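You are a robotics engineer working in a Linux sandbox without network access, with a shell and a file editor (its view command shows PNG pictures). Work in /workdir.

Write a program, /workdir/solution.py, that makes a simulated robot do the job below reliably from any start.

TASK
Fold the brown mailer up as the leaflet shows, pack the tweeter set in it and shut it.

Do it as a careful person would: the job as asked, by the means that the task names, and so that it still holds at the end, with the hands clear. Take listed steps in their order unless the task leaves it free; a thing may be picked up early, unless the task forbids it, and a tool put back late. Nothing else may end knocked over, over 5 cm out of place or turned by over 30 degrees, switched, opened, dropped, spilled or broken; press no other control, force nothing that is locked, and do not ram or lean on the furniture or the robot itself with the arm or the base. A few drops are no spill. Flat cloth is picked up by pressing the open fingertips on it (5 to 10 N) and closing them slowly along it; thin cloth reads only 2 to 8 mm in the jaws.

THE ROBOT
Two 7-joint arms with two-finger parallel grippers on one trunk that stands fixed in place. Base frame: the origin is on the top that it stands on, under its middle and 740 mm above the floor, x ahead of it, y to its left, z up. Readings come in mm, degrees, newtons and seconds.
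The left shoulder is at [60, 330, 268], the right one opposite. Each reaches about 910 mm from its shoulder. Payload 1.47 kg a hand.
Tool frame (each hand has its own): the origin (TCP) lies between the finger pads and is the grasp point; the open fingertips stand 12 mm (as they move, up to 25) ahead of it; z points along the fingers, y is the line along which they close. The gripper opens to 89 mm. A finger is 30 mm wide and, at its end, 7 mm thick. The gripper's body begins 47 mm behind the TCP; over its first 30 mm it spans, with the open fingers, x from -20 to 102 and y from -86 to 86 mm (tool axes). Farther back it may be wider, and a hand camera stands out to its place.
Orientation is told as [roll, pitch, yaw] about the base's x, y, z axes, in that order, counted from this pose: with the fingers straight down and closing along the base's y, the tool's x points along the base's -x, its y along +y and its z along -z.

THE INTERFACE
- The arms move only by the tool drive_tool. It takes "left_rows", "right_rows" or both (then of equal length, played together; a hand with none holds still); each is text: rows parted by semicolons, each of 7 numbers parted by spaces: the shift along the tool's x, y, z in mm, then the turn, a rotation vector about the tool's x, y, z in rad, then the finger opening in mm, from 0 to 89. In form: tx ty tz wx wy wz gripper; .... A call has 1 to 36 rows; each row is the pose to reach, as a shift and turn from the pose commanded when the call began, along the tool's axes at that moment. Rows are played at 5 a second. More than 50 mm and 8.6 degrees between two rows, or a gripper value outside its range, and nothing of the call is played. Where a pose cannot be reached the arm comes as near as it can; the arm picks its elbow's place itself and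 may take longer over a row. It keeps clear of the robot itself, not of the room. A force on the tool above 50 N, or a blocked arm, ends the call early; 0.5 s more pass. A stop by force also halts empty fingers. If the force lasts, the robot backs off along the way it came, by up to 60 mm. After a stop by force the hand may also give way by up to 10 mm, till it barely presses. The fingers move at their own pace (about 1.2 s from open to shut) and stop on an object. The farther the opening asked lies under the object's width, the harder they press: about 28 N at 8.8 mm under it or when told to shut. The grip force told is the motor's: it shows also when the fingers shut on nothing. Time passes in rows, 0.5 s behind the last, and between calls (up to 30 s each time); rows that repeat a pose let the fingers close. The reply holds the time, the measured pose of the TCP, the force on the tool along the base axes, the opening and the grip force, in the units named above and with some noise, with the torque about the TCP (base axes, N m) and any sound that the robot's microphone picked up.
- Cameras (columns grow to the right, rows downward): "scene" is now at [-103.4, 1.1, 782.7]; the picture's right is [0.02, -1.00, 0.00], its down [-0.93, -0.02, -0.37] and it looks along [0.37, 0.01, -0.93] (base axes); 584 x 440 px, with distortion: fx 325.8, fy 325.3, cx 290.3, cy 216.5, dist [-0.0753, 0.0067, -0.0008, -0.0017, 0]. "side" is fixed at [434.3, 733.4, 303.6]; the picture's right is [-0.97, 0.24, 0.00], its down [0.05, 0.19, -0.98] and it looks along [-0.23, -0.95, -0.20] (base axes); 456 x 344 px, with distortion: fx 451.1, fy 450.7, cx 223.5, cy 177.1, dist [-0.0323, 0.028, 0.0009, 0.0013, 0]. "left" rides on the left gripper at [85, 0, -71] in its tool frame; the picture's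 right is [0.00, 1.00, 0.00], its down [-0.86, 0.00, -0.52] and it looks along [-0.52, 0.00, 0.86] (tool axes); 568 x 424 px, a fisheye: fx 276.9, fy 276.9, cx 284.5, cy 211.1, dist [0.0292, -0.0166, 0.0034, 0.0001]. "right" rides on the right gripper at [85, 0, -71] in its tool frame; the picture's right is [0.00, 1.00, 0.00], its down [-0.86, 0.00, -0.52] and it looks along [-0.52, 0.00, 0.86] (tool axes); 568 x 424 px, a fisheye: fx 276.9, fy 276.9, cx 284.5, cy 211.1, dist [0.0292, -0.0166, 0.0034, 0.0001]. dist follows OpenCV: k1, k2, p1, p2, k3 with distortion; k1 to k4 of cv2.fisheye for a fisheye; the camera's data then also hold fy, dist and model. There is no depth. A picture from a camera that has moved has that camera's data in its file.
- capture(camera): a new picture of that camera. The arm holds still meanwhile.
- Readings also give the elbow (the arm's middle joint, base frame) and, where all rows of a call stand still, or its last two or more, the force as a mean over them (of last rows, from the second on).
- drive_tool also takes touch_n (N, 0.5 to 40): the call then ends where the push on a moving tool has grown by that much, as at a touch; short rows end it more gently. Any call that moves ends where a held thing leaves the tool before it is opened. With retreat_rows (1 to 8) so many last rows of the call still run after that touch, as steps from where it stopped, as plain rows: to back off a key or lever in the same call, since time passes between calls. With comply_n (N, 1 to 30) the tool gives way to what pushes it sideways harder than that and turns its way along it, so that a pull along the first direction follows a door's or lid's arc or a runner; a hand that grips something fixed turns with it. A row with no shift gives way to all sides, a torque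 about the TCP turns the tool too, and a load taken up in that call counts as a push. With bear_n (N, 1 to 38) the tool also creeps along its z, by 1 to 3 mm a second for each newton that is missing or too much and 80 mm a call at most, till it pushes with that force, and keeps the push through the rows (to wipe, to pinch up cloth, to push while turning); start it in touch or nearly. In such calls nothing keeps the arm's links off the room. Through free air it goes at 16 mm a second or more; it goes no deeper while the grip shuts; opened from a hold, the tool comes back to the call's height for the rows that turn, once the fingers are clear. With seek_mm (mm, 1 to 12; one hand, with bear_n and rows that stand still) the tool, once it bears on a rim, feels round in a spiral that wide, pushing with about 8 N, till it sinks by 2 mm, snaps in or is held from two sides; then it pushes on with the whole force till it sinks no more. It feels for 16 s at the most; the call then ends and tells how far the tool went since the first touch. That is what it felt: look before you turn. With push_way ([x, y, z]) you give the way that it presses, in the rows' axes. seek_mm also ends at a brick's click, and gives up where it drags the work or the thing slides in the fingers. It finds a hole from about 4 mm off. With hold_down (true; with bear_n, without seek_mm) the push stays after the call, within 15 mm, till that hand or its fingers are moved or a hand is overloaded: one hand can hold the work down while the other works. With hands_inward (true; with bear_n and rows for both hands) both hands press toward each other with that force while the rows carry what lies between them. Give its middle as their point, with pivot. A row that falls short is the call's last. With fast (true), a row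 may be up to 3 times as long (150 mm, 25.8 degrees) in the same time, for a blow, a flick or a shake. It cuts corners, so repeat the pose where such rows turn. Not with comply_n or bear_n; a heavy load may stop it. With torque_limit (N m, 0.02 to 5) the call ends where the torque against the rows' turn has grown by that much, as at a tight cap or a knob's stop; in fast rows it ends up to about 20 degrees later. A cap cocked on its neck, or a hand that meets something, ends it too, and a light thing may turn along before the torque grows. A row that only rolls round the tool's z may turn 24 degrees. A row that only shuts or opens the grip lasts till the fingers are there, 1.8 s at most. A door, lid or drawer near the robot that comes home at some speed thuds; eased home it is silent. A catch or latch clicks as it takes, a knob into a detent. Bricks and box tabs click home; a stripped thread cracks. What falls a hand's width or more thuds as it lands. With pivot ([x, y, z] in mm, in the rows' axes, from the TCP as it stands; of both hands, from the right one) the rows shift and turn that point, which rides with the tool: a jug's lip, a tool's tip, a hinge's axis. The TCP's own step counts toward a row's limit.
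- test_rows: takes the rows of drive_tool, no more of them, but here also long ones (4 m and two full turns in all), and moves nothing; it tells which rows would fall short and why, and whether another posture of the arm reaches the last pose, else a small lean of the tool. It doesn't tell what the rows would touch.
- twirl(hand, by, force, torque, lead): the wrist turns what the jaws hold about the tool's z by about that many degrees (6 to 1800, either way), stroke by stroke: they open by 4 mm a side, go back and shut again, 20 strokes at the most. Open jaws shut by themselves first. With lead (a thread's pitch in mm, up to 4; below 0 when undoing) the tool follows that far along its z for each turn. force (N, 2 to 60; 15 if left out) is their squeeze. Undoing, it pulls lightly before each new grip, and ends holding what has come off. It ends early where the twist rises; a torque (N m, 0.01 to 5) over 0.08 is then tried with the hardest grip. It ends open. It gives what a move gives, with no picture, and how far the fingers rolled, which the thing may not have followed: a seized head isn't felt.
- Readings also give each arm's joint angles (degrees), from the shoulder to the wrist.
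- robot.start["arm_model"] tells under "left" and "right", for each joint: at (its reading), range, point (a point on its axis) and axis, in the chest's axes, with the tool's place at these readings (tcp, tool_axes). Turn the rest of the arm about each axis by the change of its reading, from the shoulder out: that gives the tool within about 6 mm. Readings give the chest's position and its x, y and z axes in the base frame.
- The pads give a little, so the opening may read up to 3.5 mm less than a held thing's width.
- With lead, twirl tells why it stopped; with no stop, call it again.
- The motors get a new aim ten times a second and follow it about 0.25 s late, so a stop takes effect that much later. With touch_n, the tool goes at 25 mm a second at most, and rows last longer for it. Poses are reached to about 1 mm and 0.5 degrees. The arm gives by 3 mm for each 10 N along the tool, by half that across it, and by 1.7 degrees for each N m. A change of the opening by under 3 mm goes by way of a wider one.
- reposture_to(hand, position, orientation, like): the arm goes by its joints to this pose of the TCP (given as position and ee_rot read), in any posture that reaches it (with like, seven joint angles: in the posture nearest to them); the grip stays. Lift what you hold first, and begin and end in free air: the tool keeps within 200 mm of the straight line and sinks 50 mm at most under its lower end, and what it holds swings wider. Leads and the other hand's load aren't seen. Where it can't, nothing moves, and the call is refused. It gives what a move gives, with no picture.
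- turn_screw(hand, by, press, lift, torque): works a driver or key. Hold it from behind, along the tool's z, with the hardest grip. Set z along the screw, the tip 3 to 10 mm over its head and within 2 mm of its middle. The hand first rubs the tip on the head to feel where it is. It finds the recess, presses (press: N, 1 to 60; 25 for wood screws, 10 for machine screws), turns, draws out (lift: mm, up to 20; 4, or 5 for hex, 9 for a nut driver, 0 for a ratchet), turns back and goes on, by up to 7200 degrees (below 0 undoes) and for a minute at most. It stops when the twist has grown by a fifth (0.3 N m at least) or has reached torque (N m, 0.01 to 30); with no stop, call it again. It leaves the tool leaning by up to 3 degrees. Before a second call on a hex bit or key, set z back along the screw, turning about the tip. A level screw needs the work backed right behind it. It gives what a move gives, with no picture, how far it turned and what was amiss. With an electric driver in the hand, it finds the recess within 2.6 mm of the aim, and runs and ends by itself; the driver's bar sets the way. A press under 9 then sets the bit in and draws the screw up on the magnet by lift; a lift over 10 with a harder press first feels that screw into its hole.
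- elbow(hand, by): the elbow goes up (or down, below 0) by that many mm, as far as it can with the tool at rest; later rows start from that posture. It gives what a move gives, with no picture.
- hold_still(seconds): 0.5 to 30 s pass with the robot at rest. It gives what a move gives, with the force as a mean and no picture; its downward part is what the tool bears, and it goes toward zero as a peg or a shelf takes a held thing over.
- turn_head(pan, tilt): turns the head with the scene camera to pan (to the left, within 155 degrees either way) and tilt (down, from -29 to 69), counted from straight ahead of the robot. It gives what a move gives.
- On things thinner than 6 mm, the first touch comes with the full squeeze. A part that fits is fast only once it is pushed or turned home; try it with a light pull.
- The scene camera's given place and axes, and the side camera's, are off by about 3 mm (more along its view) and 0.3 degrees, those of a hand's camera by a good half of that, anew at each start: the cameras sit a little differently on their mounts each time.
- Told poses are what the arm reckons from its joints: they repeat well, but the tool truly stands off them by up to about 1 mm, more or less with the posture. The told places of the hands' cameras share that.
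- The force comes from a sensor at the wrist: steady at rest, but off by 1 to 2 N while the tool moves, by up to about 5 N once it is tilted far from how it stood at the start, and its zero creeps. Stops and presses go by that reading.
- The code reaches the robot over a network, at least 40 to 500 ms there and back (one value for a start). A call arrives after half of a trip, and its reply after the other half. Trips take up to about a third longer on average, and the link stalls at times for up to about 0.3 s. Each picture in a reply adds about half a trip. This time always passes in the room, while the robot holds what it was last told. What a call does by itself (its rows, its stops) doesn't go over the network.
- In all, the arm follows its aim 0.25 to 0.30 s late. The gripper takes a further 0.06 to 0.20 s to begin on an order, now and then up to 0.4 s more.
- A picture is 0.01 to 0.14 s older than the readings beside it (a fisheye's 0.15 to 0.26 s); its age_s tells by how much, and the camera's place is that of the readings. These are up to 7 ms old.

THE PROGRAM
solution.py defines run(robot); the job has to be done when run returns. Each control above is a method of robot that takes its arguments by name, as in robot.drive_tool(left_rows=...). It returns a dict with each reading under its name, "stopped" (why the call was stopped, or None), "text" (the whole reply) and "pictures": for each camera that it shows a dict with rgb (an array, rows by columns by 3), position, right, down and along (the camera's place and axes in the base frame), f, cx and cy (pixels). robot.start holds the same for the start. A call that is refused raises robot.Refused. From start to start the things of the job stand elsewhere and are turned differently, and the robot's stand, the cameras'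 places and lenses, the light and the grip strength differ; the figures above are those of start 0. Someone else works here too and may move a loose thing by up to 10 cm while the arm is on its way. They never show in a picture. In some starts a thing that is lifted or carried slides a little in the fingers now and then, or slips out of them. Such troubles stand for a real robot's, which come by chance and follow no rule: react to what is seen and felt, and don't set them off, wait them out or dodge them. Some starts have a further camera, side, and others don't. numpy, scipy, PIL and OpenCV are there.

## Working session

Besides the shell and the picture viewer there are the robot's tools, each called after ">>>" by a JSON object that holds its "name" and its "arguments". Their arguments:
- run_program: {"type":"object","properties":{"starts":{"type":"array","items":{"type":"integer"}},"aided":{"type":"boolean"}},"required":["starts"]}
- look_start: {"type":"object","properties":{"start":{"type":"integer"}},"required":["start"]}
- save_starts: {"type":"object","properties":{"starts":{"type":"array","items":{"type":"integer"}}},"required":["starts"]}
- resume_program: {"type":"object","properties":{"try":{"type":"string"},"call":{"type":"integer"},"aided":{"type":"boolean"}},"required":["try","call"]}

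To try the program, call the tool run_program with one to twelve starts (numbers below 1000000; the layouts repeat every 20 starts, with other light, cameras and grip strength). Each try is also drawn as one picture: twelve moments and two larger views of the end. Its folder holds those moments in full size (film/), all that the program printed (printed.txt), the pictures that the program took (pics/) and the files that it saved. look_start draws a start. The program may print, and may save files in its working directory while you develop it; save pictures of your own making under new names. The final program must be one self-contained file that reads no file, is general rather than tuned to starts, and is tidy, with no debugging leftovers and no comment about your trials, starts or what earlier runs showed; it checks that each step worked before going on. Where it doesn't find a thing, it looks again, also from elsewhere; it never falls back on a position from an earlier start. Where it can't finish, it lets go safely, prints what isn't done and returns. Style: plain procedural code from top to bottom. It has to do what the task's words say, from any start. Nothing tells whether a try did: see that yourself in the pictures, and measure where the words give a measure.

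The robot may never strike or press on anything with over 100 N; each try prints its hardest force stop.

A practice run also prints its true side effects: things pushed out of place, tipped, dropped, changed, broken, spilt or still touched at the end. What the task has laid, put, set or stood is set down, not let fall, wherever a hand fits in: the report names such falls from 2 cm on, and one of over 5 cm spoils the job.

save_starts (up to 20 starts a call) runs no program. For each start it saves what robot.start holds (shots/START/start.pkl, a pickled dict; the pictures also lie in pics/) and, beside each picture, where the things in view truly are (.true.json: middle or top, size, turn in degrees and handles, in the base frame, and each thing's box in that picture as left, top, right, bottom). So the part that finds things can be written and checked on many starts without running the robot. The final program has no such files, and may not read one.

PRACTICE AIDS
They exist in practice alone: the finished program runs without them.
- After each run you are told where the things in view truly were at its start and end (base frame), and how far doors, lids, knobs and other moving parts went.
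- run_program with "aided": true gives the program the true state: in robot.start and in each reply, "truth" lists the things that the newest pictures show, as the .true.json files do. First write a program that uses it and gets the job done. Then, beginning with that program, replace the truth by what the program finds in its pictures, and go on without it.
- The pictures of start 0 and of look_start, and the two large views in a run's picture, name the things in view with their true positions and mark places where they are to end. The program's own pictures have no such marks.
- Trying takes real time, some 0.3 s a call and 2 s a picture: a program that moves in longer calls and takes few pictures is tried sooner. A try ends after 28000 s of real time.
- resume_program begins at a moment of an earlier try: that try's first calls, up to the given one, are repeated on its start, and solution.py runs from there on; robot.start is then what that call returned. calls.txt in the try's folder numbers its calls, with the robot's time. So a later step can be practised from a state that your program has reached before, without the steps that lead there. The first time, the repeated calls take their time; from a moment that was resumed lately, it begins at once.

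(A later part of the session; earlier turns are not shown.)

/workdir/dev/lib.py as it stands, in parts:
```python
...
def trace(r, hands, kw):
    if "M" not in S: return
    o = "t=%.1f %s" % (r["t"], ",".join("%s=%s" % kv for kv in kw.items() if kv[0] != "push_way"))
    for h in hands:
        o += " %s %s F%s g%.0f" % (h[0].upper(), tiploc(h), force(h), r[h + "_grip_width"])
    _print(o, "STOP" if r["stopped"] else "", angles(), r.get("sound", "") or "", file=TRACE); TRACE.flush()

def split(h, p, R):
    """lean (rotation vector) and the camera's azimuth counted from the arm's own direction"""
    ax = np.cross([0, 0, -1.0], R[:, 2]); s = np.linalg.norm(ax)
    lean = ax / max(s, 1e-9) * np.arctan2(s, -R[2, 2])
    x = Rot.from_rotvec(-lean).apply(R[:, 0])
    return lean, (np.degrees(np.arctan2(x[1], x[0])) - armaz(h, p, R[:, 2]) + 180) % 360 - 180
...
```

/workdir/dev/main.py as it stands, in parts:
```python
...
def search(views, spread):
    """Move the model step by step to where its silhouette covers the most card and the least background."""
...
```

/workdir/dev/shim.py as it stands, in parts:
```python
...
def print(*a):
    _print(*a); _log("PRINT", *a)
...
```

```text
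truly, at the start (base frame, mm): brown mailer middle [176.0, -135.0, 2.0], turned 76.0 degrees; tweeter set middle [132.0, 129.0, 19.0], turned 95.0 degrees; brown mailer inside top [172.0, -134.0, 3.0], turned 76.0 degrees; brown mailer right front ear middle [284.0, -39.0, 2.0], turned to -0.0 degrees (shut 90.0, open 0.0); brown mailer left front ear middle [227.0, -271.0, 2.0], turned to -0.0 degrees (shut 90.0, open 0.0); brown mailer front wall middle [257.0, -155.0, 2.0], turned to 0.0 degrees (shut 90.0, open 0.0); brown mailer right inner wall middle [221.0, 44.0, 2.0], turned to 0.0 degrees (shut 90.0, open 0.0); brown mailer right wall top middle [213.0, 15.0, 2.0], turned to 0.0 degrees (shut 90.0, open 0.0); brown mailer right outer wall middle [206.0, -14.0, 2.0], turned to -0.0 degrees (shut 90.0, open 0.0); brown mailer left wall top middle [139.0, -286.0, 2.0], turned to 0.0 degrees (shut 90.0, open 0.0); brown mailer left inner wall middle [132.0, -314.0, 2.0], turned to 0.0 degrees (shut 90.0, open 0.0); brown mailer left outer wall middle [146.0, -257.0, 2.0], turned to -0.0 degrees (shut 90.0, open 0.0); brown mailer right back ear middle [126.0, 1.0, 2.0], turned to 0.0 degrees (shut 90.0, open 0.0)
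truly, at the end (base frame, mm): brown mailer middle [271.0, -44.0, 2.0], turned -91.0 degrees; tweeter set middle [270.0, -43.0, 22.0], turned -91.0 degrees; brown mailer inside top [275.0, -45.0, 3.0], turned -91.0 degrees; brown mailer right wall top middle [269.0, -140.0, 55.0], turned to 80.6 degrees (shut 90.0, open 0.0); brown mailer right outer wall middle [269.0, -143.0, 28.0], turned to 89.5 degrees (shut 90.0, open 0.0); brown mailer right back ear middle [301.0, -140.0, 27.0], turned to 89.5 degrees (shut 90.0, open 0.0); brown mailer right inner wall middle [269.0, -136.0, 30.0], turned to 98.5 degrees (shut 90.0, open 0.0); brown mailer right lid wing middle [271.0, -129.0, 33.0], turned to 96.2 degrees (shut 90.0, open 0.0); brown mailer right front ear middle [237.0, -139.0, 27.0], turned to 89.5 degrees (shut 90.0, open 0.0); brown mailer left wall top middle [273.0, 51.0, 55.0], turned to 80.4 degrees (shut 90.0, open 0.0); brown mailer lid middle [274.0, -44.0, 52.0], turned to 93.8 degrees (shut 90.0, open 0.0); brown mailer left outer wall middle [273.0, 54.0, 28.0], turned to 89.5 degrees (shut 90.0, open 0.0); brown mailer left back ear middle [305.0, 50.0, 27.0], turned to 89.5 degrees (shut 90.0, open 0.0); brown mailer left inner wall middle [273.0, 47.0, 30.0], turned to 98.7 degrees (shut 90.0, open 0.0); brown mailer left lid wing middle [275.0, 42.0, 33.0], turned to 91.7 degrees (shut 90.0, open 0.0); brown mailer back wall middle [328.0, -46.0, 28.0], turned to 88.6 degrees (shut 90.0, open 0.0)
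truly, parts that move: brown mailer right front ear turns from 90 (shut) to 0 (open) degrees: -0 at the start, -54.2 to 149.2 on the way, 89.5 at the end; brown mailer left front ear turns from 90 (shut) to 0 (open) degrees: -0 at the start, -54.2 to 148.9 on the way, 89.5 at the end; brown mailer front wall turns from 90 (shut) to 0 (open) degrees: 0 at the start, 0 to 153.4 on the way, 90.4 at the end; brown mailer right inner wall turns from 90 (shut) to 0 (open) degrees: 0 at the start, -1.2 to 110.3 on the way, 98.5 at the end; brown mailer right wall top turns from 90 (shut) to 0 (open) degrees: 0 at the start, 0 to 98.2 on the way, 80.6 at the end; brown mailer right outer wall turns from 90 (shut) to 0 (open) degrees: -0 at the start, -0.5 to 90.5 on the way, 89.5 at the end; brown mailer left wall top turns from 90 (shut) to 0 (open) degrees: 0 at the start, -0.6 to 98.1 on the way, 80.4 at the end; brown mailer left inner wall turns from 90 (shut) to 0 (open) degrees: 0 at the start, -0.6 to 110.3 on the way, 98.7 at the end
The tweeter set is packed and the mailer is shut.

start 114: the program ran to its end; ended at 1877 s after 849 calls; force stops 0; side effects: none; picture: runs/067_start114/film.png
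truly, at the start (base frame, mm): brown mailer middle [258.0, -87.0, 2.0], turned 60.0 degrees; tweeter set middle [203.0, 208.0, 19.0], turned -177.0 degrees; brown mailer inside top [254.0, -85.0, 3.0], turned 60.0 degrees; brown mailer front wall middle [329.0, -129.0, 2.0], turned to 0.0 degrees (shut 90.0, open 0.0); brown mailer left front ear middle [268.0, -232.0, 2.0], turned to -0.0 degrees (shut 90.0, open 0.0); brown mailer right inner wall middle [351.0, 72.0, 2.0], turned to 0.0 degrees (shut 90.0, open 0.0); brown mailer right wall top middle [336.0, 46.0, 2.0], turned to 0.0 degrees (shut 90.0, open 0.0); brown mailer right front ear middle [389.0, -25.0, 2.0], turned to -0.0 degrees (shut 90.0, open 0.0); brown mailer right outer wall middle [321.0, 21.0, 2.0], turned to -0.0 degrees (shut 90.0, open 0.0); brown mailer right back ear middle [248.0, 57.0, 2.0], turned to 0.0 degrees (shut 90.0, open 0.0); brown mailer left outer wall middle [195.0, -195.0, 2.0], turned to -0.0 degrees (shut 90.0, open 0.0); brown mailer left wall top middle [179.0, -221.0, 2.0], turned to 0.0 degrees (shut 90.0, open 0.0); brown mailer left inner wall middle [165.0, -246.0, 2.0], turned to 0.0 degrees (shut 90.0, open 0.0); brown mailer right lid wing middle [169.0, 89.0, 2.0], turned to 0.0 degrees (shut 90.0, open 0.0); brown mailer back wall middle [186.0, -45.0, 2.0], turned to -0.0 degrees (shut 90.0, open 0.0); brown mailer left back ear middle [127.0, -149.0, 2.0], turned to 0.0 degrees (shut 90.0, open 0.0)
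truly, at the end (base frame, mm): brown mailer middle [272.0, -41.0, 2.0], turned -91.0 degrees; tweeter set middle [270.0, -40.0, 22.0], turned 89.0 degrees; brown mailer inside top [276.0, -42.0, 3.0], turned -91.0 degrees; brown mailer right wall top middle [271.0, -137.0, 55.0], turned to 80.4 degrees (shut 90.0, open 0.0); brown mailer right outer wall middle [271.0, -140.0, 28.0], turned to 89.5 degrees (shut 90.0, open 0.0); brown mailer right back ear middle [303.0, -137.0, 28.0], turned to 89.5 degrees (shut 90.0, open 0.0); brown mailer right lid wing middle [274.0, -128.0, 33.0], turned to 92.4 degrees (shut 90.0, open 0.0); brown mailer right inner wall middle [271.0, -133.0, 30.0], turned to 98.8 degrees (shut 90.0, open 0.0); brown mailer right front ear middle [239.0, -136.0, 26.0], turned to 89.5 degrees (shut 90.0, open 0.0); brown mailer left wall top middle [274.0, 54.0, 55.0], turned to 80.4 degrees (shut 90.0, open 0.0); brown mailer lid middle [276.0, -42.0, 52.0], turned to 94.2 degrees (shut 90.0, open 0.0); brown mailer left outer wall middle [274.0, 57.0, 28.0], turned to 89.5 degrees (shut 90.0, open 0.0); brown mailer left back ear middle [307.0, 53.0, 28.0], turned to 89.5 degrees (shut 90.0, open 0.0); brown mailer left inner wall middle [274.0, 50.0, 30.0], turned to 98.7 degrees (shut 90.0, open 0.0); brown mailer left lid wing middle [277.0, 45.0, 33.0], turned to 92.8 degrees (shut 90.0, open 0.0); brown mailer left front ear middle [242.0, 54.0, 26.0], turned to 89.5 degrees (shut 90.0, open 0.0)
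truly, parts that move: brown mailer front wall turns from 90 (shut) to 0 (open) degrees: 0 at the start, 0 to 152.3 on the way, 90.6 at the end; brown mailer left front ear turns from 90 (shut) to 0 (open) degrees: -0 at the start, -50.5 to 147.8 on the way, 89.5 at the end; brown mailer right inner wall turns from 90 (shut) to 0 (open) degrees: 0 at the start, -1.3 to 110.4 on the way, 98.8 at the end; brown mailer right wall top turns from 90 (shut) to 0 (open) degrees: 0 at the start, 0 to 98.2 on the way, 80.4 at the end; brown mailer right front ear turns from 90 (shut) to 0 (open) degrees: -0 at the start, -50.5 to 146.2 on the way, 89.5 at the end; brown mailer right outer wall turns from 90 (shut) to 0 (open) degrees: -0 at the start, -0.2 to 90.5 on the way, 89.5 at the end; brown mailer right back ear turns from 90 (shut) to 0 (open) degrees: 0 at the start, -27.8 to 150.4 on the way, 89.5 at the end; brown mailer left outer wall turns from 90 (shut) to 0 (open) degrees: -0 at the start, -0 to 90.5 on the way, 89.5 at the end
bringing the blank within reach: stopped in row 4 (right hand): the arm was blocked (arm near the robot's body); trying again
The tweeter set is packed and the mailer is shut.

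start 117: the program ran to its end; ended at 1755 s after 784 calls; force stops 0; side effects: none; picture: runs/067_start117/film.png
truly, at the start (base frame, mm): brown mailer middle [239.0, -21.0, 2.0], turned 84.0 degrees; tweeter set middle [268.0, 317.0, 19.0], turned -68.0 degrees; brown mailer inside top [235.0, -21.0, 3.0], turned 84.0 degrees; brown mailer front wall middle [322.0, -29.0, 2.0], turned to 0.0 degrees (shut 90.0, open 0.0); brown mailer left front ear middle [308.0, -148.0, 2.0], turned to -0.0 degrees (shut 90.0, open 0.0); brown mailer right front ear middle [333.0, 90.0, 2.0], turned to -0.0 degrees (shut 90.0, open 0.0); brown mailer right inner wall middle [258.0, 162.0, 2.0], turned to 0.0 degrees (shut 90.0, open 0.0); brown mailer left outer wall middle [227.0, -145.0, 2.0], turned to -0.0 degrees (shut 90.0, open 0.0); brown mailer left wall top middle [224.0, -175.0, 2.0], turned to 0.0 degrees (shut 90.0, open 0.0); brown mailer right wall top middle [255.0, 133.0, 2.0], turned to 0.0 degrees (shut 90.0, open 0.0); brown mailer right outer wall middle [252.0, 103.0, 2.0], turned to -0.0 degrees (shut 90.0, open 0.0); brown mailer left inner wall middle [221.0, -204.0, 2.0], turned to 0.0 degrees (shut 90.0, open 0.0); brown mailer back wall middle [157.0, -13.0, 2.0], turned to -0.0 degrees (shut 90.0, open 0.0); brown mailer left back ear middle [146.0, -132.0, 2.0], turned to 0.0 degrees (shut 90.0, open 0.0); brown mailer right back ear middle [170.0, 106.0, 2.0], turned to 0.0 degrees (shut 90.0, open 0.0); brown mailer lid middle [76.0, -4.0, 2.0], turned to -0.0 degrees (shut 90.0, open 0.0)
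truly, at the end (base frame, mm): brown mailer middle [275.0, -44.0, 2.0], turned -92.0 degrees; tweeter set middle [271.0, -45.0, 22.0], turned 88.0 degrees; brown mailer inside top [279.0, -44.0, 3.0], turned -92.0 degrees; brown mailer right wall top middle [271.0, -139.0, 55.0], turned to 80.5 degrees (shut 90.0, open 0.0); brown mailer right outer wall middle [271.0, -142.0, 28.0], turned to 89.5 degrees (shut 90.0, open 0.0); brown mailer right back ear middle [304.0, -140.0, 28.0], turned to 89.5 degrees (shut 90.0, open 0.0); brown mailer right lid wing middle [275.0, -130.0, 33.0], turned to 93.7 degrees (shut 90.0, open 0.0); brown mailer right inner wall middle [271.0, -135.0, 30.0], turned to 98.6 degrees (shut 90.0, open 0.0); brown mailer right front ear middle [240.0, -138.0, 27.0], turned to 89.5 degrees (shut 90.0, open 0.0); brown mailer left wall top middle [278.0, 51.0, 55.0], turned to 80.5 degrees (shut 90.0, open 0.0); brown mailer lid middle [278.0, -44.0, 52.0], turned to 94.6 degrees (shut 90.0, open 0.0); brown mailer left outer wall middle [278.0, 55.0, 28.0], turned to 89.5 degrees (shut 90.0, open 0.0); brown mailer left back ear middle [311.0, 50.0, 28.0], turned to 89.5 degrees (shut 90.0, open 0.0); brown mailer left inner wall middle [278.0, 48.0, 30.0], turned to 98.6 degrees (shut 90.0, open 0.0); brown mailer left lid wing middle [281.0, 42.0, 33.0], turned to 92.1 degrees (shut 90.0, open 0.0); brown mailer left front ear middle [246.0, 52.0, 27.0], turned to 89.5 degrees (shut 90.0, open 0.0)
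truly, parts that move: brown mailer front wall turns from 90 (shut) to 0 (open) degrees: 0 at the start, 0 to 153.2 on the way, 90.4 at the end; brown mailer left front ear turns from 90 (shut) to 0 (open) degrees: -0 at the start, -53.6 to 145.8 on the way, 89.5 at the end; brown mailer right front ear turns from 90 (shut) to 0 (open) degrees: -0 at the start, -53.6 to 149.4 on the way, 89.5 at the end; brown mailer right inner wall turns from 90 (shut) to 0 (open) degrees: 0 at the start, -1 to 110 on the way, 98.6 at the end; brown mailer left outer wall turns from 90 (shut) to 0 (open) degrees: -0 at the start, -0 to 90.5 on the way, 89.5 at the end; brown mailer left wall top turns from 90 (shut) to 0 (open) degrees: 0 at the start, -0.5 to 98.2 on the way, 80.5 at the end; brown mailer right wall top turns from 90 (shut) to 0 (open) degrees: 0 at the start, 0 to 98.2 on the way, 80.5 at the end; brown mailer right outer wall turns from 90 (shut) to 0 (open) degrees: -0 at the start, -0.1 to 90.5 on the way, 89.5 at the end
The tweeter set is packed and the mailer is shut.

start 118: the program ran to its end; ended at 1647 s after 729 calls; force stops 0; side effects: none; picture: runs/067_start118/film.png
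truly, at the start (base frame, mm): brown mailer middle [239.0, -101.0, 2.0], turned 127.0 degrees; tweeter set middle [231.0, 143.0, 19.0], turned 127.0 degrees; brown mailer inside top [236.0, -103.0, 3.0], turned 127.0 degrees; brown mailer left inner wall middle [350.0, -248.0, 2.0], turned to 0.0 degrees (shut 90.0, open 0.0); brown mailer left wall top middle [332.0, -224.0, 2.0], turned to 0.0 degrees (shut 90.0, open 0.0); brown mailer left outer wall middle [314.0, -200.0, 2.0], turned to -0.0 degrees (shut 90.0, open 0.0); brown mailer left front ear middle [376.0, -147.0, 2.0], turned to -0.0 degrees (shut 90.0, open 0.0); brown mailer left back ear middle [246.0, -246.0, 2.0], turned to 0.0 degrees (shut 90.0, open 0.0); brown mailer front wall middle [305.0, -51.0, 2.0], turned to 0.0 degrees (shut 90.0, open 0.0); brown mailer right front ear middle [231.0, 44.0, 2.0], turned to -0.0 degrees (shut 90.0, open 0.0); brown mailer left lid wing middle [171.0, -286.0, 2.0], turned to 0.0 degrees (shut 90.0, open 0.0); brown mailer back wall middle [172.0, -151.0, 2.0], turned to -0.0 degrees (shut 90.0, open 0.0); brown mailer right outer wall middle [163.0, -1.0, 2.0], turned to -0.0 degrees (shut 90.0, open 0.0); brown mailer right wall top middle [145.0, 22.0, 2.0], turned to 0.0 degrees (shut 90.0, open 0.0); brown mailer right inner wall middle [127.0, 46.0, 2.0], turned to 0.0 degrees (shut 90.0, open 0.0); brown mailer lid middle [108.0, -200.0, 2.0], turned to -0.0 degrees (shut 90.0, open 0.0)
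truly, at the end (base frame, mm): brown mailer middle [275.0, -48.0, 2.0], turned -91.0 degrees; tweeter set middle [272.0, -48.0, 22.0], turned -91.0 degrees; brown mailer inside top [279.0, -48.0, 3.0], turned -91.0 degrees; brown mailer right wall top middle [273.0, -143.0, 55.0], turned to 80.6 degrees (shut 90.0, open 0.0); brown mailer right outer wall middle [273.0, -146.0, 28.0], turned to 89.5 degrees (shut 90.0, open 0.0); brown mailer right back ear middle [306.0, -143.0, 28.0], turned to 89.5 degrees (shut 90.0, open 0.0); brown mailer right inner wall middle [273.0, -139.0, 30.0], turned to 98.5 degrees (shut 90.0, open 0.0); brown mailer right lid wing middle [276.0, -133.0, 33.0], turned to 96.3 degrees (shut 90.0, open 0.0); brown mailer right front ear middle [242.0, -142.0, 27.0], turned to 89.5 degrees (shut 90.0, open 0.0); brown mailer left wall top middle [277.0, 47.0, 55.0], turned to 80.3 degrees (shut 90.0, open 0.0); brown mailer lid middle [278.0, -48.0, 52.0], turned to 94.4 degrees (shut 90.0, open 0.0); brown mailer left outer wall middle [277.0, 51.0, 28.0], turned to 89.5 degrees (shut 90.0, open 0.0); brown mailer left back ear middle [309.0, 47.0, 28.0], turned to 89.5 degrees (shut 90.0, open 0.0); brown mailer back wall middle [332.0, -49.0, 28.0], turned to 87.8 degrees (shut 90.0, open 0.0); brown mailer left inner wall middle [277.0, 44.0, 30.0], turned to 98.9 degrees (shut 90.0, open 0.0); brown mailer left lid wing middle [280.0, 38.0, 33.0], turned to 92.7 degrees (shut 90.0, open 0.0)
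truly, parts that move: brown mailer left inner wall turns from 90 (shut) to 0 (open) degrees: 0 at the start, -0.5 to 104.5 on the way, 98.9 at the end; brown mailer left wall top turns from 90 (shut) to 0 (open) degrees: 0 at the start, -0.6 to 98.3 on the way, 80.3 at the end; brown mailer left outer wall turns from 90 (shut) to 0 (open) degrees: -0 at the start, -0 to 90.5 on the way, 89.5 at the end; brown mailer left front ear turns from 90 (shut) to 0 (open) degrees: -0 at the start, -56.4 to 147.4 on the way, 89.5 at the end; brown mailer left back ear turns from 90 (shut) to 0 (open) degrees: 0 at the start, -27.8 to 153.8 on the way, 89.5 at the end; brown mailer front wall turns from 90 (shut) to 0 (open) degrees: 0 at the start, -0.1 to 154 on the way, 90.5 at the end; brown mailer right front ear turns from 90 (shut) to 0 (open) degrees: -0 at the start, -56.4 to 150.8 on the way, 89.5 at the end; brown mailer left lid wing turns from 90 (shut) to 0 (open) degrees: 0 at the start, 0 to 158.6 on the way, 92.7 at the end
The tweeter set is packed and the mailer is shut.
```

```bash
cd /workdir; cp dev/main.py dev/good_067.py; cat > dev/sum <<'E'
#!/usr/bin/env python3
import sys,re,glob
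for r in sys.argv[1:]:
    L=open(r+'/log.txt').read().split('\n'); o=[]; step=''; n=0; drags=0
    for l in L:
        if '== STEP' in l:
            if n>(2 if step in '3 4 5 6 7 9 13 14 15'.split() else 3 if step in('11','12') else 1): o.append('step%s:%dfits'%(step,n))
            step=l.split()[4]; n=0
        if ' drag ' in l: drags+=1
        if ' tweeter [' in l and ('None' in l or float(re.search(r', ([\d.]+)\]',l).group(1))<0.7): o.append(l[:60])
        if ' fit' in l:
            n+=1; q=re.search(r'q \[(.*?)\]',l).group(1); m=re.search(r'err \[(.*?)\]',l)
            e=[float(x) for x in m.group(1).split()] if m else [0,0,0]
            bad=[m for m in re.findall(r'(\w+)=(-?\d+)/(-?\d+)',l) if abs(int(m[1])-int(m[2]))>(13 if m[0] in('rt','lt','LID') else 9)]
            if bad or max(abs(e[0]),abs(e[1]))>3.5 or abs(e[2])>1.6 or ',' in q or float(q)<0.75: o.append('%s s%s q%s %s %s'%(l.split()[0],step,q,e,' '.join('%s=%s/%s'%b for b in bad)))
    T=open(r+'/trace.txt').read().split('\n')
    for l in T:
        if 'its limit' in l or 'REFUSED' in l or 'blocked' in l or 'thud' in l or ('out of reach' in l and 'lift_elbow' not in l): o.append(' '.join(l.split()[:3:2])+' '+re.search(r'(STOP|REFUSED|!).{0,110}',l).group(0))
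    print(r[5:],'drags',drags,*['\n    '+x for x in o])
E
chmod +x dev/sum; dev/sum runs/067*
```

```text
067_start100 drags 4 
    #198 s4 q0.99 [-0.0, -0.6, 0.1] TF=49/60 
    step11:4fits
067_start101 drags 3 
    step11:4fits
067_start102 drags 6 
    step11:4fits 
    step12:5fits 
    #53 slide_blank<set_out STOP stopped in row 31 (left hand): the force on the tool passed its limit at 50 N (the readings are | M=236,-160,
067_start104 drags 3 
    step11:4fits 
    step12:5fits 
    #654 s14 q0.83 [0.8, 1.0, -1.0] lw=101/91 
    #667 s14 q0.88 [0.3, 0.6, -0.9] lw=101/91
067_start106 drags 2 
    step11:4fits
067_start108 drags 3 
    step11:4fits 
    step12:5fits 
    #37 slide_blank<set_out STOP stopped in row 18 (right hand): the force on the tool passed its limit at 50 N (the readings ar | M=216,-115,
067_start109 drags 3 
    step11:4fits 
    step12:5fits
067_start111 drags 4 
    step11:4fits 
    step12:5fits
067_start113 drags 4 
    step11:4fits 
    step12:5fits
067_start114 drags 5 
    #214 s4 q0.99 [-0.3, -0.9, 0.2] TF=49/59 
    step11:6fits 
    step12:7fits 
    #36 slide_blank<set_out STOP stopped in row 4 (right hand): the arm was blocked (arm near the robot's body); the commanded p |
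067_start117 drags 5 
    step11:4fits 
    step12:5fits 
    #38 slide_blank<set_out STOP stopped in row 35 (right hand): the arm was blocked (hand on something outside); the commanded | M=291,-125,5
067_start118 drags 6
```

View /workdir/runs/067_start111/film.png

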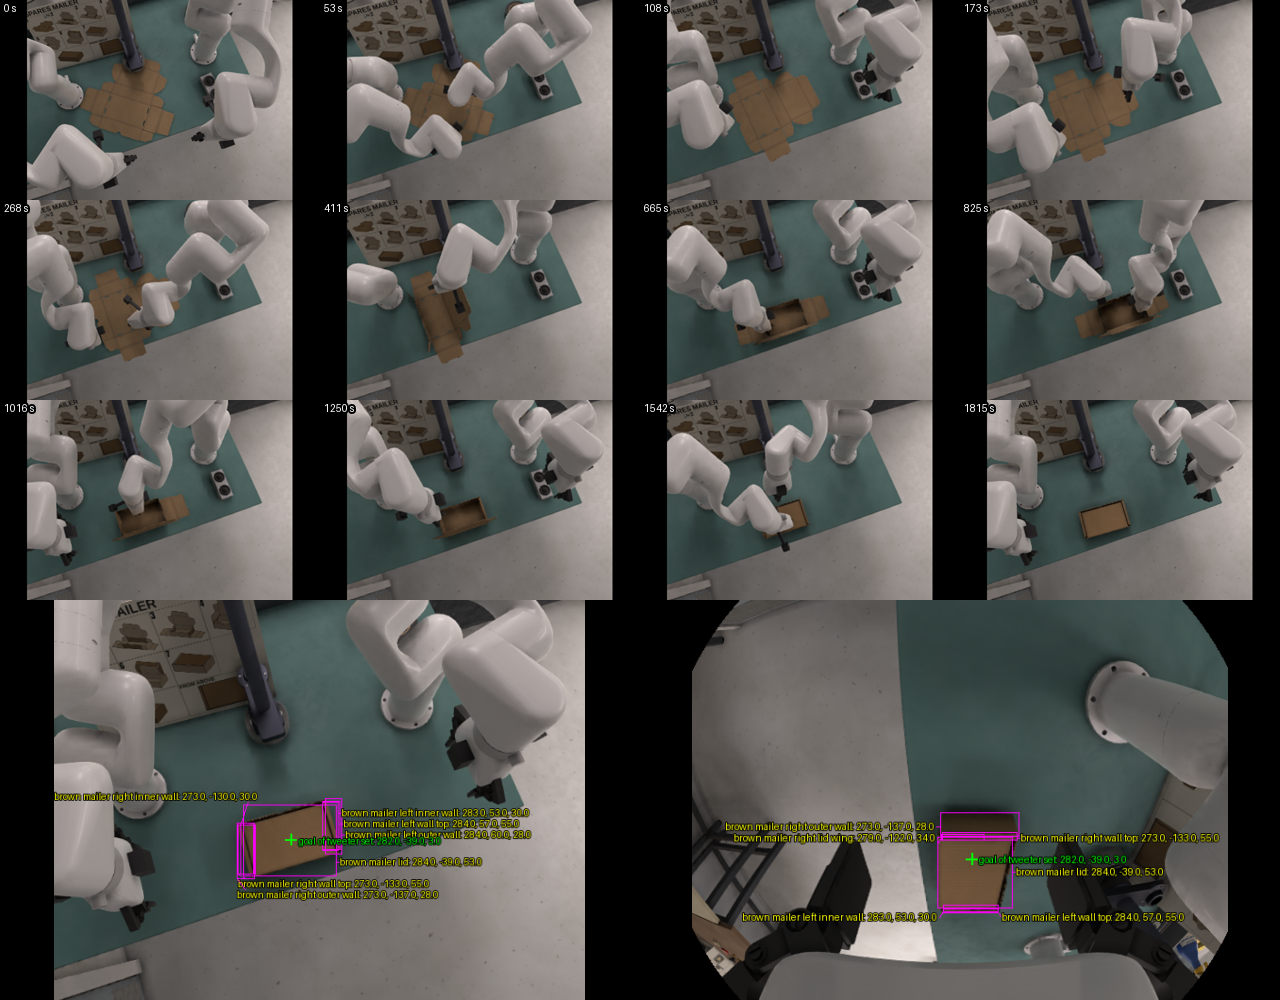

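```bash
cd /workdir; for r in 067_start114 067_start109; do echo "-- $r"; grep "STEP 1[123]\|roll_side<fold_up\|bear<roll" runs/$r/trace.txt | cut -c1-190 | sed 's/ q\[[^]]*\]//; s/STOP stopped in //; s/; the commanded.*|/|/; s/roll_side<fold_up//' | head -48; done
```

```text
-- 067_start114
#414 == STEP 11 rolling a side wall
#451 976.1  R[89.1 -11.3 10.5] F[-1. -0.1 2.5] g35 | ro=89 rt=98 ri=61
#452 977.8 bear<roll_side L[-61.9 -10.1 5.1] F[0.5 2.1 13.7] g33 |
#453 981.0  R[96.4 -11.4 23.7] F[-2.5 0.4 -2. ] g11 row 11 (right hand): the held thing left the tool; the commanded pose is now th
#454 982.0  R[97. -11.8 25.8] F[-9.8 -0.1 -3.4] g11 | M=268,42,-90 tilt2
#455 983.9  R[97.2 -12. 25.4] F[-5. 0.6 0.3] g10 | ri=110
#456 985.1  R[96.9 -11.8 20.2] F[-3. -0.8 0.6] g9 | M=268,43,-90
#457 986.4  R[96.7 -11.7 19.8] F[0.9 -3.1 9.2] g9 | rt=71 ri=109
#458 988.3  R[96.7 -11.7 19.9] F[0.2 0.2 0.4] g30 | rt=75 ri=104
#459 989.6  R[96.8 -11.7 77.2] F[-0.1 0.5 0.4] g30 |
#489 1056.3  R[89.1 -11.4 10.4] F[0.2 -0.1 0.6] g34 |
#490 1058.0 bear<roll_side L[-57.7 -10.8 5.6] F[0.5 1.9 13.5] g33 |
#491 1060.9  R[97.2 -11.9 25.3] F[-10.9 -0.5 -5.1] g12 | M=267,41,-90 tilt2
#492 1062.3  R[96.5 -12.3 25.9] F[-5.6 -0.1 0.3] g10 | M=267,40,-90 tilt2
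#493 1063.9  R[96.5 -11.5 20. ] F[-2.4 -0.6 0.8] g10 | M=267,41,-90 rt=79
#494 1065.2  R[96.2 -11.4 19.8] F[3.9 -6.3 18.3] g10 | ro=90
#495 1066.8  R[96.3 -11.5 19.9] F[0.3 -0.1 0.5] g30 | ri=99
#496 1068.1  R[97.4 -11.6 76.1] F[0.2 0.2 0.6] g30 |
#527 1137.4  R[89. -11.3 10.4] F[0.3 -0. 0.7] g34 |
#528 1139.1 bear<roll_side L[-56.6 -11.4 5. ] F[2.1 1.9 12.8] g33 |
#529 1141.9  R[97.2 -11.7 25.5] F[-10.6 -0.3 -4.5] g12 | M=267,38,-89 tilt2 ri=101
#530 1143.7  R[96.6 -12.5 25.6] F[-5.9 -0.3 0.6] g10 | M=266,38,-90 tilt2
#531 1145.0  R[96.3 -12. 20.2] F[-3.1 -0.4 0.6] g10 | M=267,38,-89
#532 1146.3  R[95.9 -11.6 19.9] F[3.8 -6. 16.7] g10 !heard: click, click | M=267,39,-89
#533 1148.2  R[95.9 -11.6 20. ] F[0.3 -0. 0.6] g30 | ri=99
#534 1149.4  R[96.8 -11.4 76.4] F[0.5 -0.3 0.6] g30 |
#540 == STEP 12 rolling a side wall
#611 1317.3  L[-88.4 -11.7 10.1] F[2.7 -0.6 -0.3] g34 | M=270,-48,-90 lo=89 lt=98 li=61
#612 1319.0 bear<roll_side R[62.2 -10.3 4.9] F[-0.1 3. 12.8] g32 |
#613 1322.0  L[-96.6 -11.3 23.8] F[2.8 -0.5 -2.4] g10 row 11 (left hand): the held thing left the tool; the commanded pose is now t
#614 1323.0  L[-96.9 -11.5 25.8] F[9.5 -0.2 -4.5] g12 | M=271,-43,-90 tilt3
#615 1324.8  L[-96.9 -12.3 24.8] F[5.3 0.5 -0.4] g10 | M=270,-43,-90 tilt2 li=110
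#616 1326.1  L[-96.8 -12.5 20.2] F[3.3 0.3 -0.5] g9 | M=270,-44,-90 tilt1 lt=71
#617 1327.3  L[-96.9 -12.1 17.1] F[0.1 -0.9 2.5] g9 | M=270,-44,-90 li=108
#618 1328.6  L[-97.3 -12.3 16.9] F[0.1 -0.4 -0.4] g30 | lt=76 li=103
#619 1329.9  L[-97.2 -12.4 77.3] F[0. -0.2 -0.1] g30 |
#648 1394.8  L[-89.7 -11.7 10. ] F[-0.4 -0. -0.3] g34 |
#649 1396.4 bear<roll_side R[57.2 -11.7 5.3] F[0.5 1.2 12.9] g33 |
#650 1399.3  L[-97.1 -11.8 25.1] F[10. -0.4 -5.6] g12 | M=270,-42,-90 tilt2
#651 1400.5  L[-96.5 -12.1 25.8] F[7.4 -0.3 -0.3] g10 | M=270,-41,-90 tilt2
#652 1401.8  L[-96.7 -12.3 20.3] F[3.5 0.1 -0.4] g10 | M=270,-42,-90 lt=79
#653 1403.1  L[-96.2 -11.8 19.8] F[-3.7 -5.2 15.2] g10 |
#654 1405.0  L[-96.2 -11.8 19.9] F[-0.3 -0.2 -0.6] g30 | li=99
#655 1406.3  L[-97.3 -12. 75.8] F[0.1 -0.4 -0.4] g30 |
#686 1474.6  L[-89. -11.5 9.2] F[-0.1 -0.2 -0.4] g34 |
#687 1476.2 bear<roll_side R[56.7 -10.9 5.2] F[-0.6 2. 13.6] g33 | M=269,-43,-90
#688 1479.1  L[-97.2 -12.6 24.4] F[10.4 -0.7 -5.4] g12 | M=269,-40,-90 tilt1
#689 1480.5  L[-96.7 -12.8 24.6] F[5.5 -0.8 -0.3] g10 | M=269,-39,-90 tilt1 li=101
-- 067_start109
#384 == STEP 11 rolling a side wall
#421 1034.5  R[88.4 -12.1 10.9] F[-0.7 -0.4 1.9] g34 | ro=89 rt=98 ri=59
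#422 1036.4 bear<roll_side L[-60.1 -8.5 5.1] F[-0.1 3.1 14.1] g30 |
#423 1039.7  R[98.5 -12.2 24.9] F[-6.5 -0.6 -2.8] g10 | M=267,45,-90 tilt2 rt=70 ri=109 lo=2
#424 1041.8  R[98.3 -13.2 24.4] F[1.5 -0.3 -3.4] g10 |
#425 1043.4  R[97.3 -12.4 19.2] F[1.4 -0.7 -0.9] g10 | M=267,47,-90 rt=71
#426 1045.0  R[97.2 -12.4 19.2] F[4.4 -3.4 9.4] g10 |
#427 1046.9  R[97.2 -12.4 19.3] F[0.3 -0.3 0.6] g30 | rt=76 ri=103
#428 1048.5  R[96.5 -12.2 76.5] F[0.3 -0.3 0.5] g30 |
#459 1125.2  R[89. -12.2 9.4] F[0.3 -0.5 0.2] g34 |
#460 1127.1 bear<roll_side L[-57. -12.1 5.5] F[1.5 2.9 13.7] g33 |
#461 1130.3  R[97.3 -12.5 24.5] F[-9.5 -0.6 -4.5] g11 | M=266,45,-90 tilt1
#462 1132.3  R[96.7 -13. 24.9] F[-3.3 -1.7 0.3] g10 |
#463 1133.9  R[96.6 -12.8 21.1] F[1. -3.9 7.8] g10 | M=266,45,-90 rt=80
#464 1135.5  R[96.2 -12.1 19.3] F[5.1 -6. 18.7] g10 !heard: click, click |
#465 1137.4  R[96.3 -12.2 19.4] F[0.3 -0.4 0.4] g30 | ri=99
#466 1139.0  R[97.2 -12. 75.2] F[-0.1 -0.2 0.2] g30 |
#472 == STEP 12 rolling a side wall
#547 1333.7  L[-88.2 -11. 10.7] F[0.6 0.1 0.1] g34 | lbe=89 lo=89 lt=98 li=60
#548 1335.7 bear<roll_side R[60.5 -12.7 4.6] F[-0.1 1.7 13.6] g31 | M=271,-49,-90
#549 1338.8  L[-98.5 -11.3 24.7] F[5.5 0.3 -2.7] g11 | M=271,-43,-90 tilt2 lt=70 li=108
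#550 1340.1  L[-99.3 -11.8 23.5] F[2.5 0.6 -4. ] g10 row 2 (left hand): the held thing left the tool; the commanded pose is now the
#551 1341.4  L[-98.6 -12. 25.7] F[1.7 0.6 -5.2] g10 |
#552 1343.0  L[-97.9 -11.5 21. ] F[-3.5 0.2 -2.7] g10 | M=271,-44,-90 tilt1
#553 1344.5  L[-97.3 -11.4 18.6] F[-5.5 -1.8 4.1] g10 | M=271,-45,-90 lt=71 li=109
#554 1346.5  L[-97.3 -11.3 18.7] F[-1. 0. 0.] g30 | lt=76 li=103
#555 1348.1  L[-96.6 -12. 77.8] F[-1. 0.1 -0.2] g30 |
#585 1425.8  L[-90. -11.9 10.1] F[-1. -0.1 -0.1] g34 |
#586 1427.8 bear<roll_side R[57.3 -10.6 4. ] F[-1.9 1.8 13.7] g31 |
#587 1430.9  L[-97.6 -11.6 25. ] F[9.1 -0. -4.7] g12 | M=270,-43,-89 tilt1
#588 1433.0  L[-96.9 -12.3 25.6] F[2.9 -0. -0.3] g10 | M=270,-42,-89 tilt1
#589 1434.5  L[-96.7 -11.2 21.6] F[-2.7 -2.3 6.9] g10 | M=270,-43,-90 lt=79
#590 1436.1  L[-96.6 -10.9 20.5] F[-6. -4.4 18.7] g10 !heard: click, click | lo=90
#591 1438.7  L[-96.6 -10.9 20.6] F[-1.2 0. -0.2] g30 | li=99
#592 1440.2  L[-97.7 -11.8 75.6] F[-0.9 -0.2 -0.3] g30 |
#598 == STEP 13 folding a wing in
```

```bash
cd /workdir; dev/tr 067_start114 28 44 300; grep " drag " runs/067_start114/log.txt | head -3; dev/tr 067_start117 33 40 300; grep " drag " runs/067_start117/log.txt | head -2
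```

```text
#28 47.5 fly<travel L[205.1 149.1 220. ] F[-0. -0.1 -0.2] g0 |
#29 48.7 lift_elbow<fly L[205.3 149.2 219.8] F[-0.2 -0.1 -0.2] g0 |
#30 51.6 fly<travel L[-2.7 145.9 20. ] F[0.1 0.1 -0.7] g0 |
#31 54.1 slide_blank<set_out L[-1.1 145.7 6.6] F[-0.5 0.1 0.6] g0 TOUCH |
#32 57.1 fly<travel R[-33. -35.9 18.5] F[-0.3 -0.2 0.6] g0 |
#33 59.4 slide_blank<set_out R[-33. -35.8 6.9] F[-0.6 0. 1.5] g0 TOUCH |
#34 slide_blank<set_out every row is in reach |
#35 67.2 slide_blank<set_out L[38. 7.4 5.1] F[2.4 5. 13. ] g0 R[-115.5 108.6 3.8] F[-1.1 -7.5 13.4] g0 | M=340,-160,39
#36 69.4 slide_blank<set_out L[37.5 8.5 24.5] F[0.1 -0.1 -0.9] g0 q[-71 -38 118 120 53 71 78] R[-126.4 110.5 21.6] F[-0.5 0.1 0.7] g0 q[15 -33 53 171 55 59 81] STOP stopped in row 4 (right hand): the arm was blocked (arm near the robot's body); the commanded p |
#37 70.7 release<withdraw L[42.8 1.3 48. ] F[-0.2 0.2 -0.6] g0 |
#38 72.7 release<withdraw L[42.4 0.6 249.9] F[0.1 0.2 -0.9] g0 |
#39 74.9 release<withdraw R[-119.1 103.4 46. ] F[-0.4 0.2 0.5] g0 |
#40 77.0 release<withdraw R[-119. 103.8 250.4] F[-0.4 0.2 0.5] g0 |
#41 78.8 fly<travel L[164.2 59. 264.3] F[-0.1 0. -0.6] g89 |
#42 79.9 lift_elbow<fly L[164.5 58.4 263.7] F[-0.1 -0.1 -0.1] g89 |
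#43 82.1 fly<travel L[344.5 151.9 267.8] F[-0.2 0.3 -0.1] g89 |
#44 84.0 fly<travel R[-135.1 -23.3 264.7] F[-0.1 0.2 0.2] g89 |
#27 45 drag l[140. +0.j 280.-38.j] r[280.-140.j 111.-149.j] to [ 213.9 -133.3    0. ] 0.0s
#47 86 drag l[220.-20.j 221.+87.j] r[360.-200.j 110.-115.j] to [ 208. -145.    0.] 0.0s
#66 124 drag l[200.+20.j 148. -3.j] r[360.-140.j 192.-225.j] to [ 208. -145.    0.] 0.0s
#33 58.8 slide_blank<set_out L[40. 116.9 6.8] F[-0.4 0.3 1.9] g0 TOUCH |
#34 60.6 fly<travel R[-153. -58.9 211.3] F[0.2 -0.3 -0.5] g0 |
#35 63.1 fly<travel R[-45.6 -33. 18.8] F[0.1 0. -0.5] g0 |
#36 65.5 slide_blank<set_out R[-45.3 -32.6 7.2] F[0.2 -0.1 0.5] g0 TOUCH |
#37 slide_blank<set_out every row is in reach |
#38 73.8 slide_blank<set_out L[-15.6 -0.8 6.2] F[0. 0.6 3.6] g0 q[8 27 47 129 -4 45 119] R[-90.8 131.4 11.2] F[0.2 -0.2 -0.3] g0 q[8 -26 62 168 63 52 80] STOP stopped in row 35 (right hand): the arm was blocked (hand on something outside); the commanded | M=291,-125,50
#39 75.3 slide_blank<set_out L[-15. -0.6 30.1] F[-0.6 -0.4 -0.2] g0 R[-96.6 136.1 32.6] F[-0.2 -0. -0.3] g0 |
#40 76.6 release<withdraw L[-15. -10.5 53.9] F[-0.3 -0. 0.1] g0 |
#29 50 drag l[140.+40.j 252.-29.j] r[280. -80.j  89.-126.j] to [208. -95.  21.] 0.1s
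#49 90 drag l[140.-20.j 257.+42.j] r[300.-180.j 103.-129.j] to [ 208. -145.    0.] 0.0s
```

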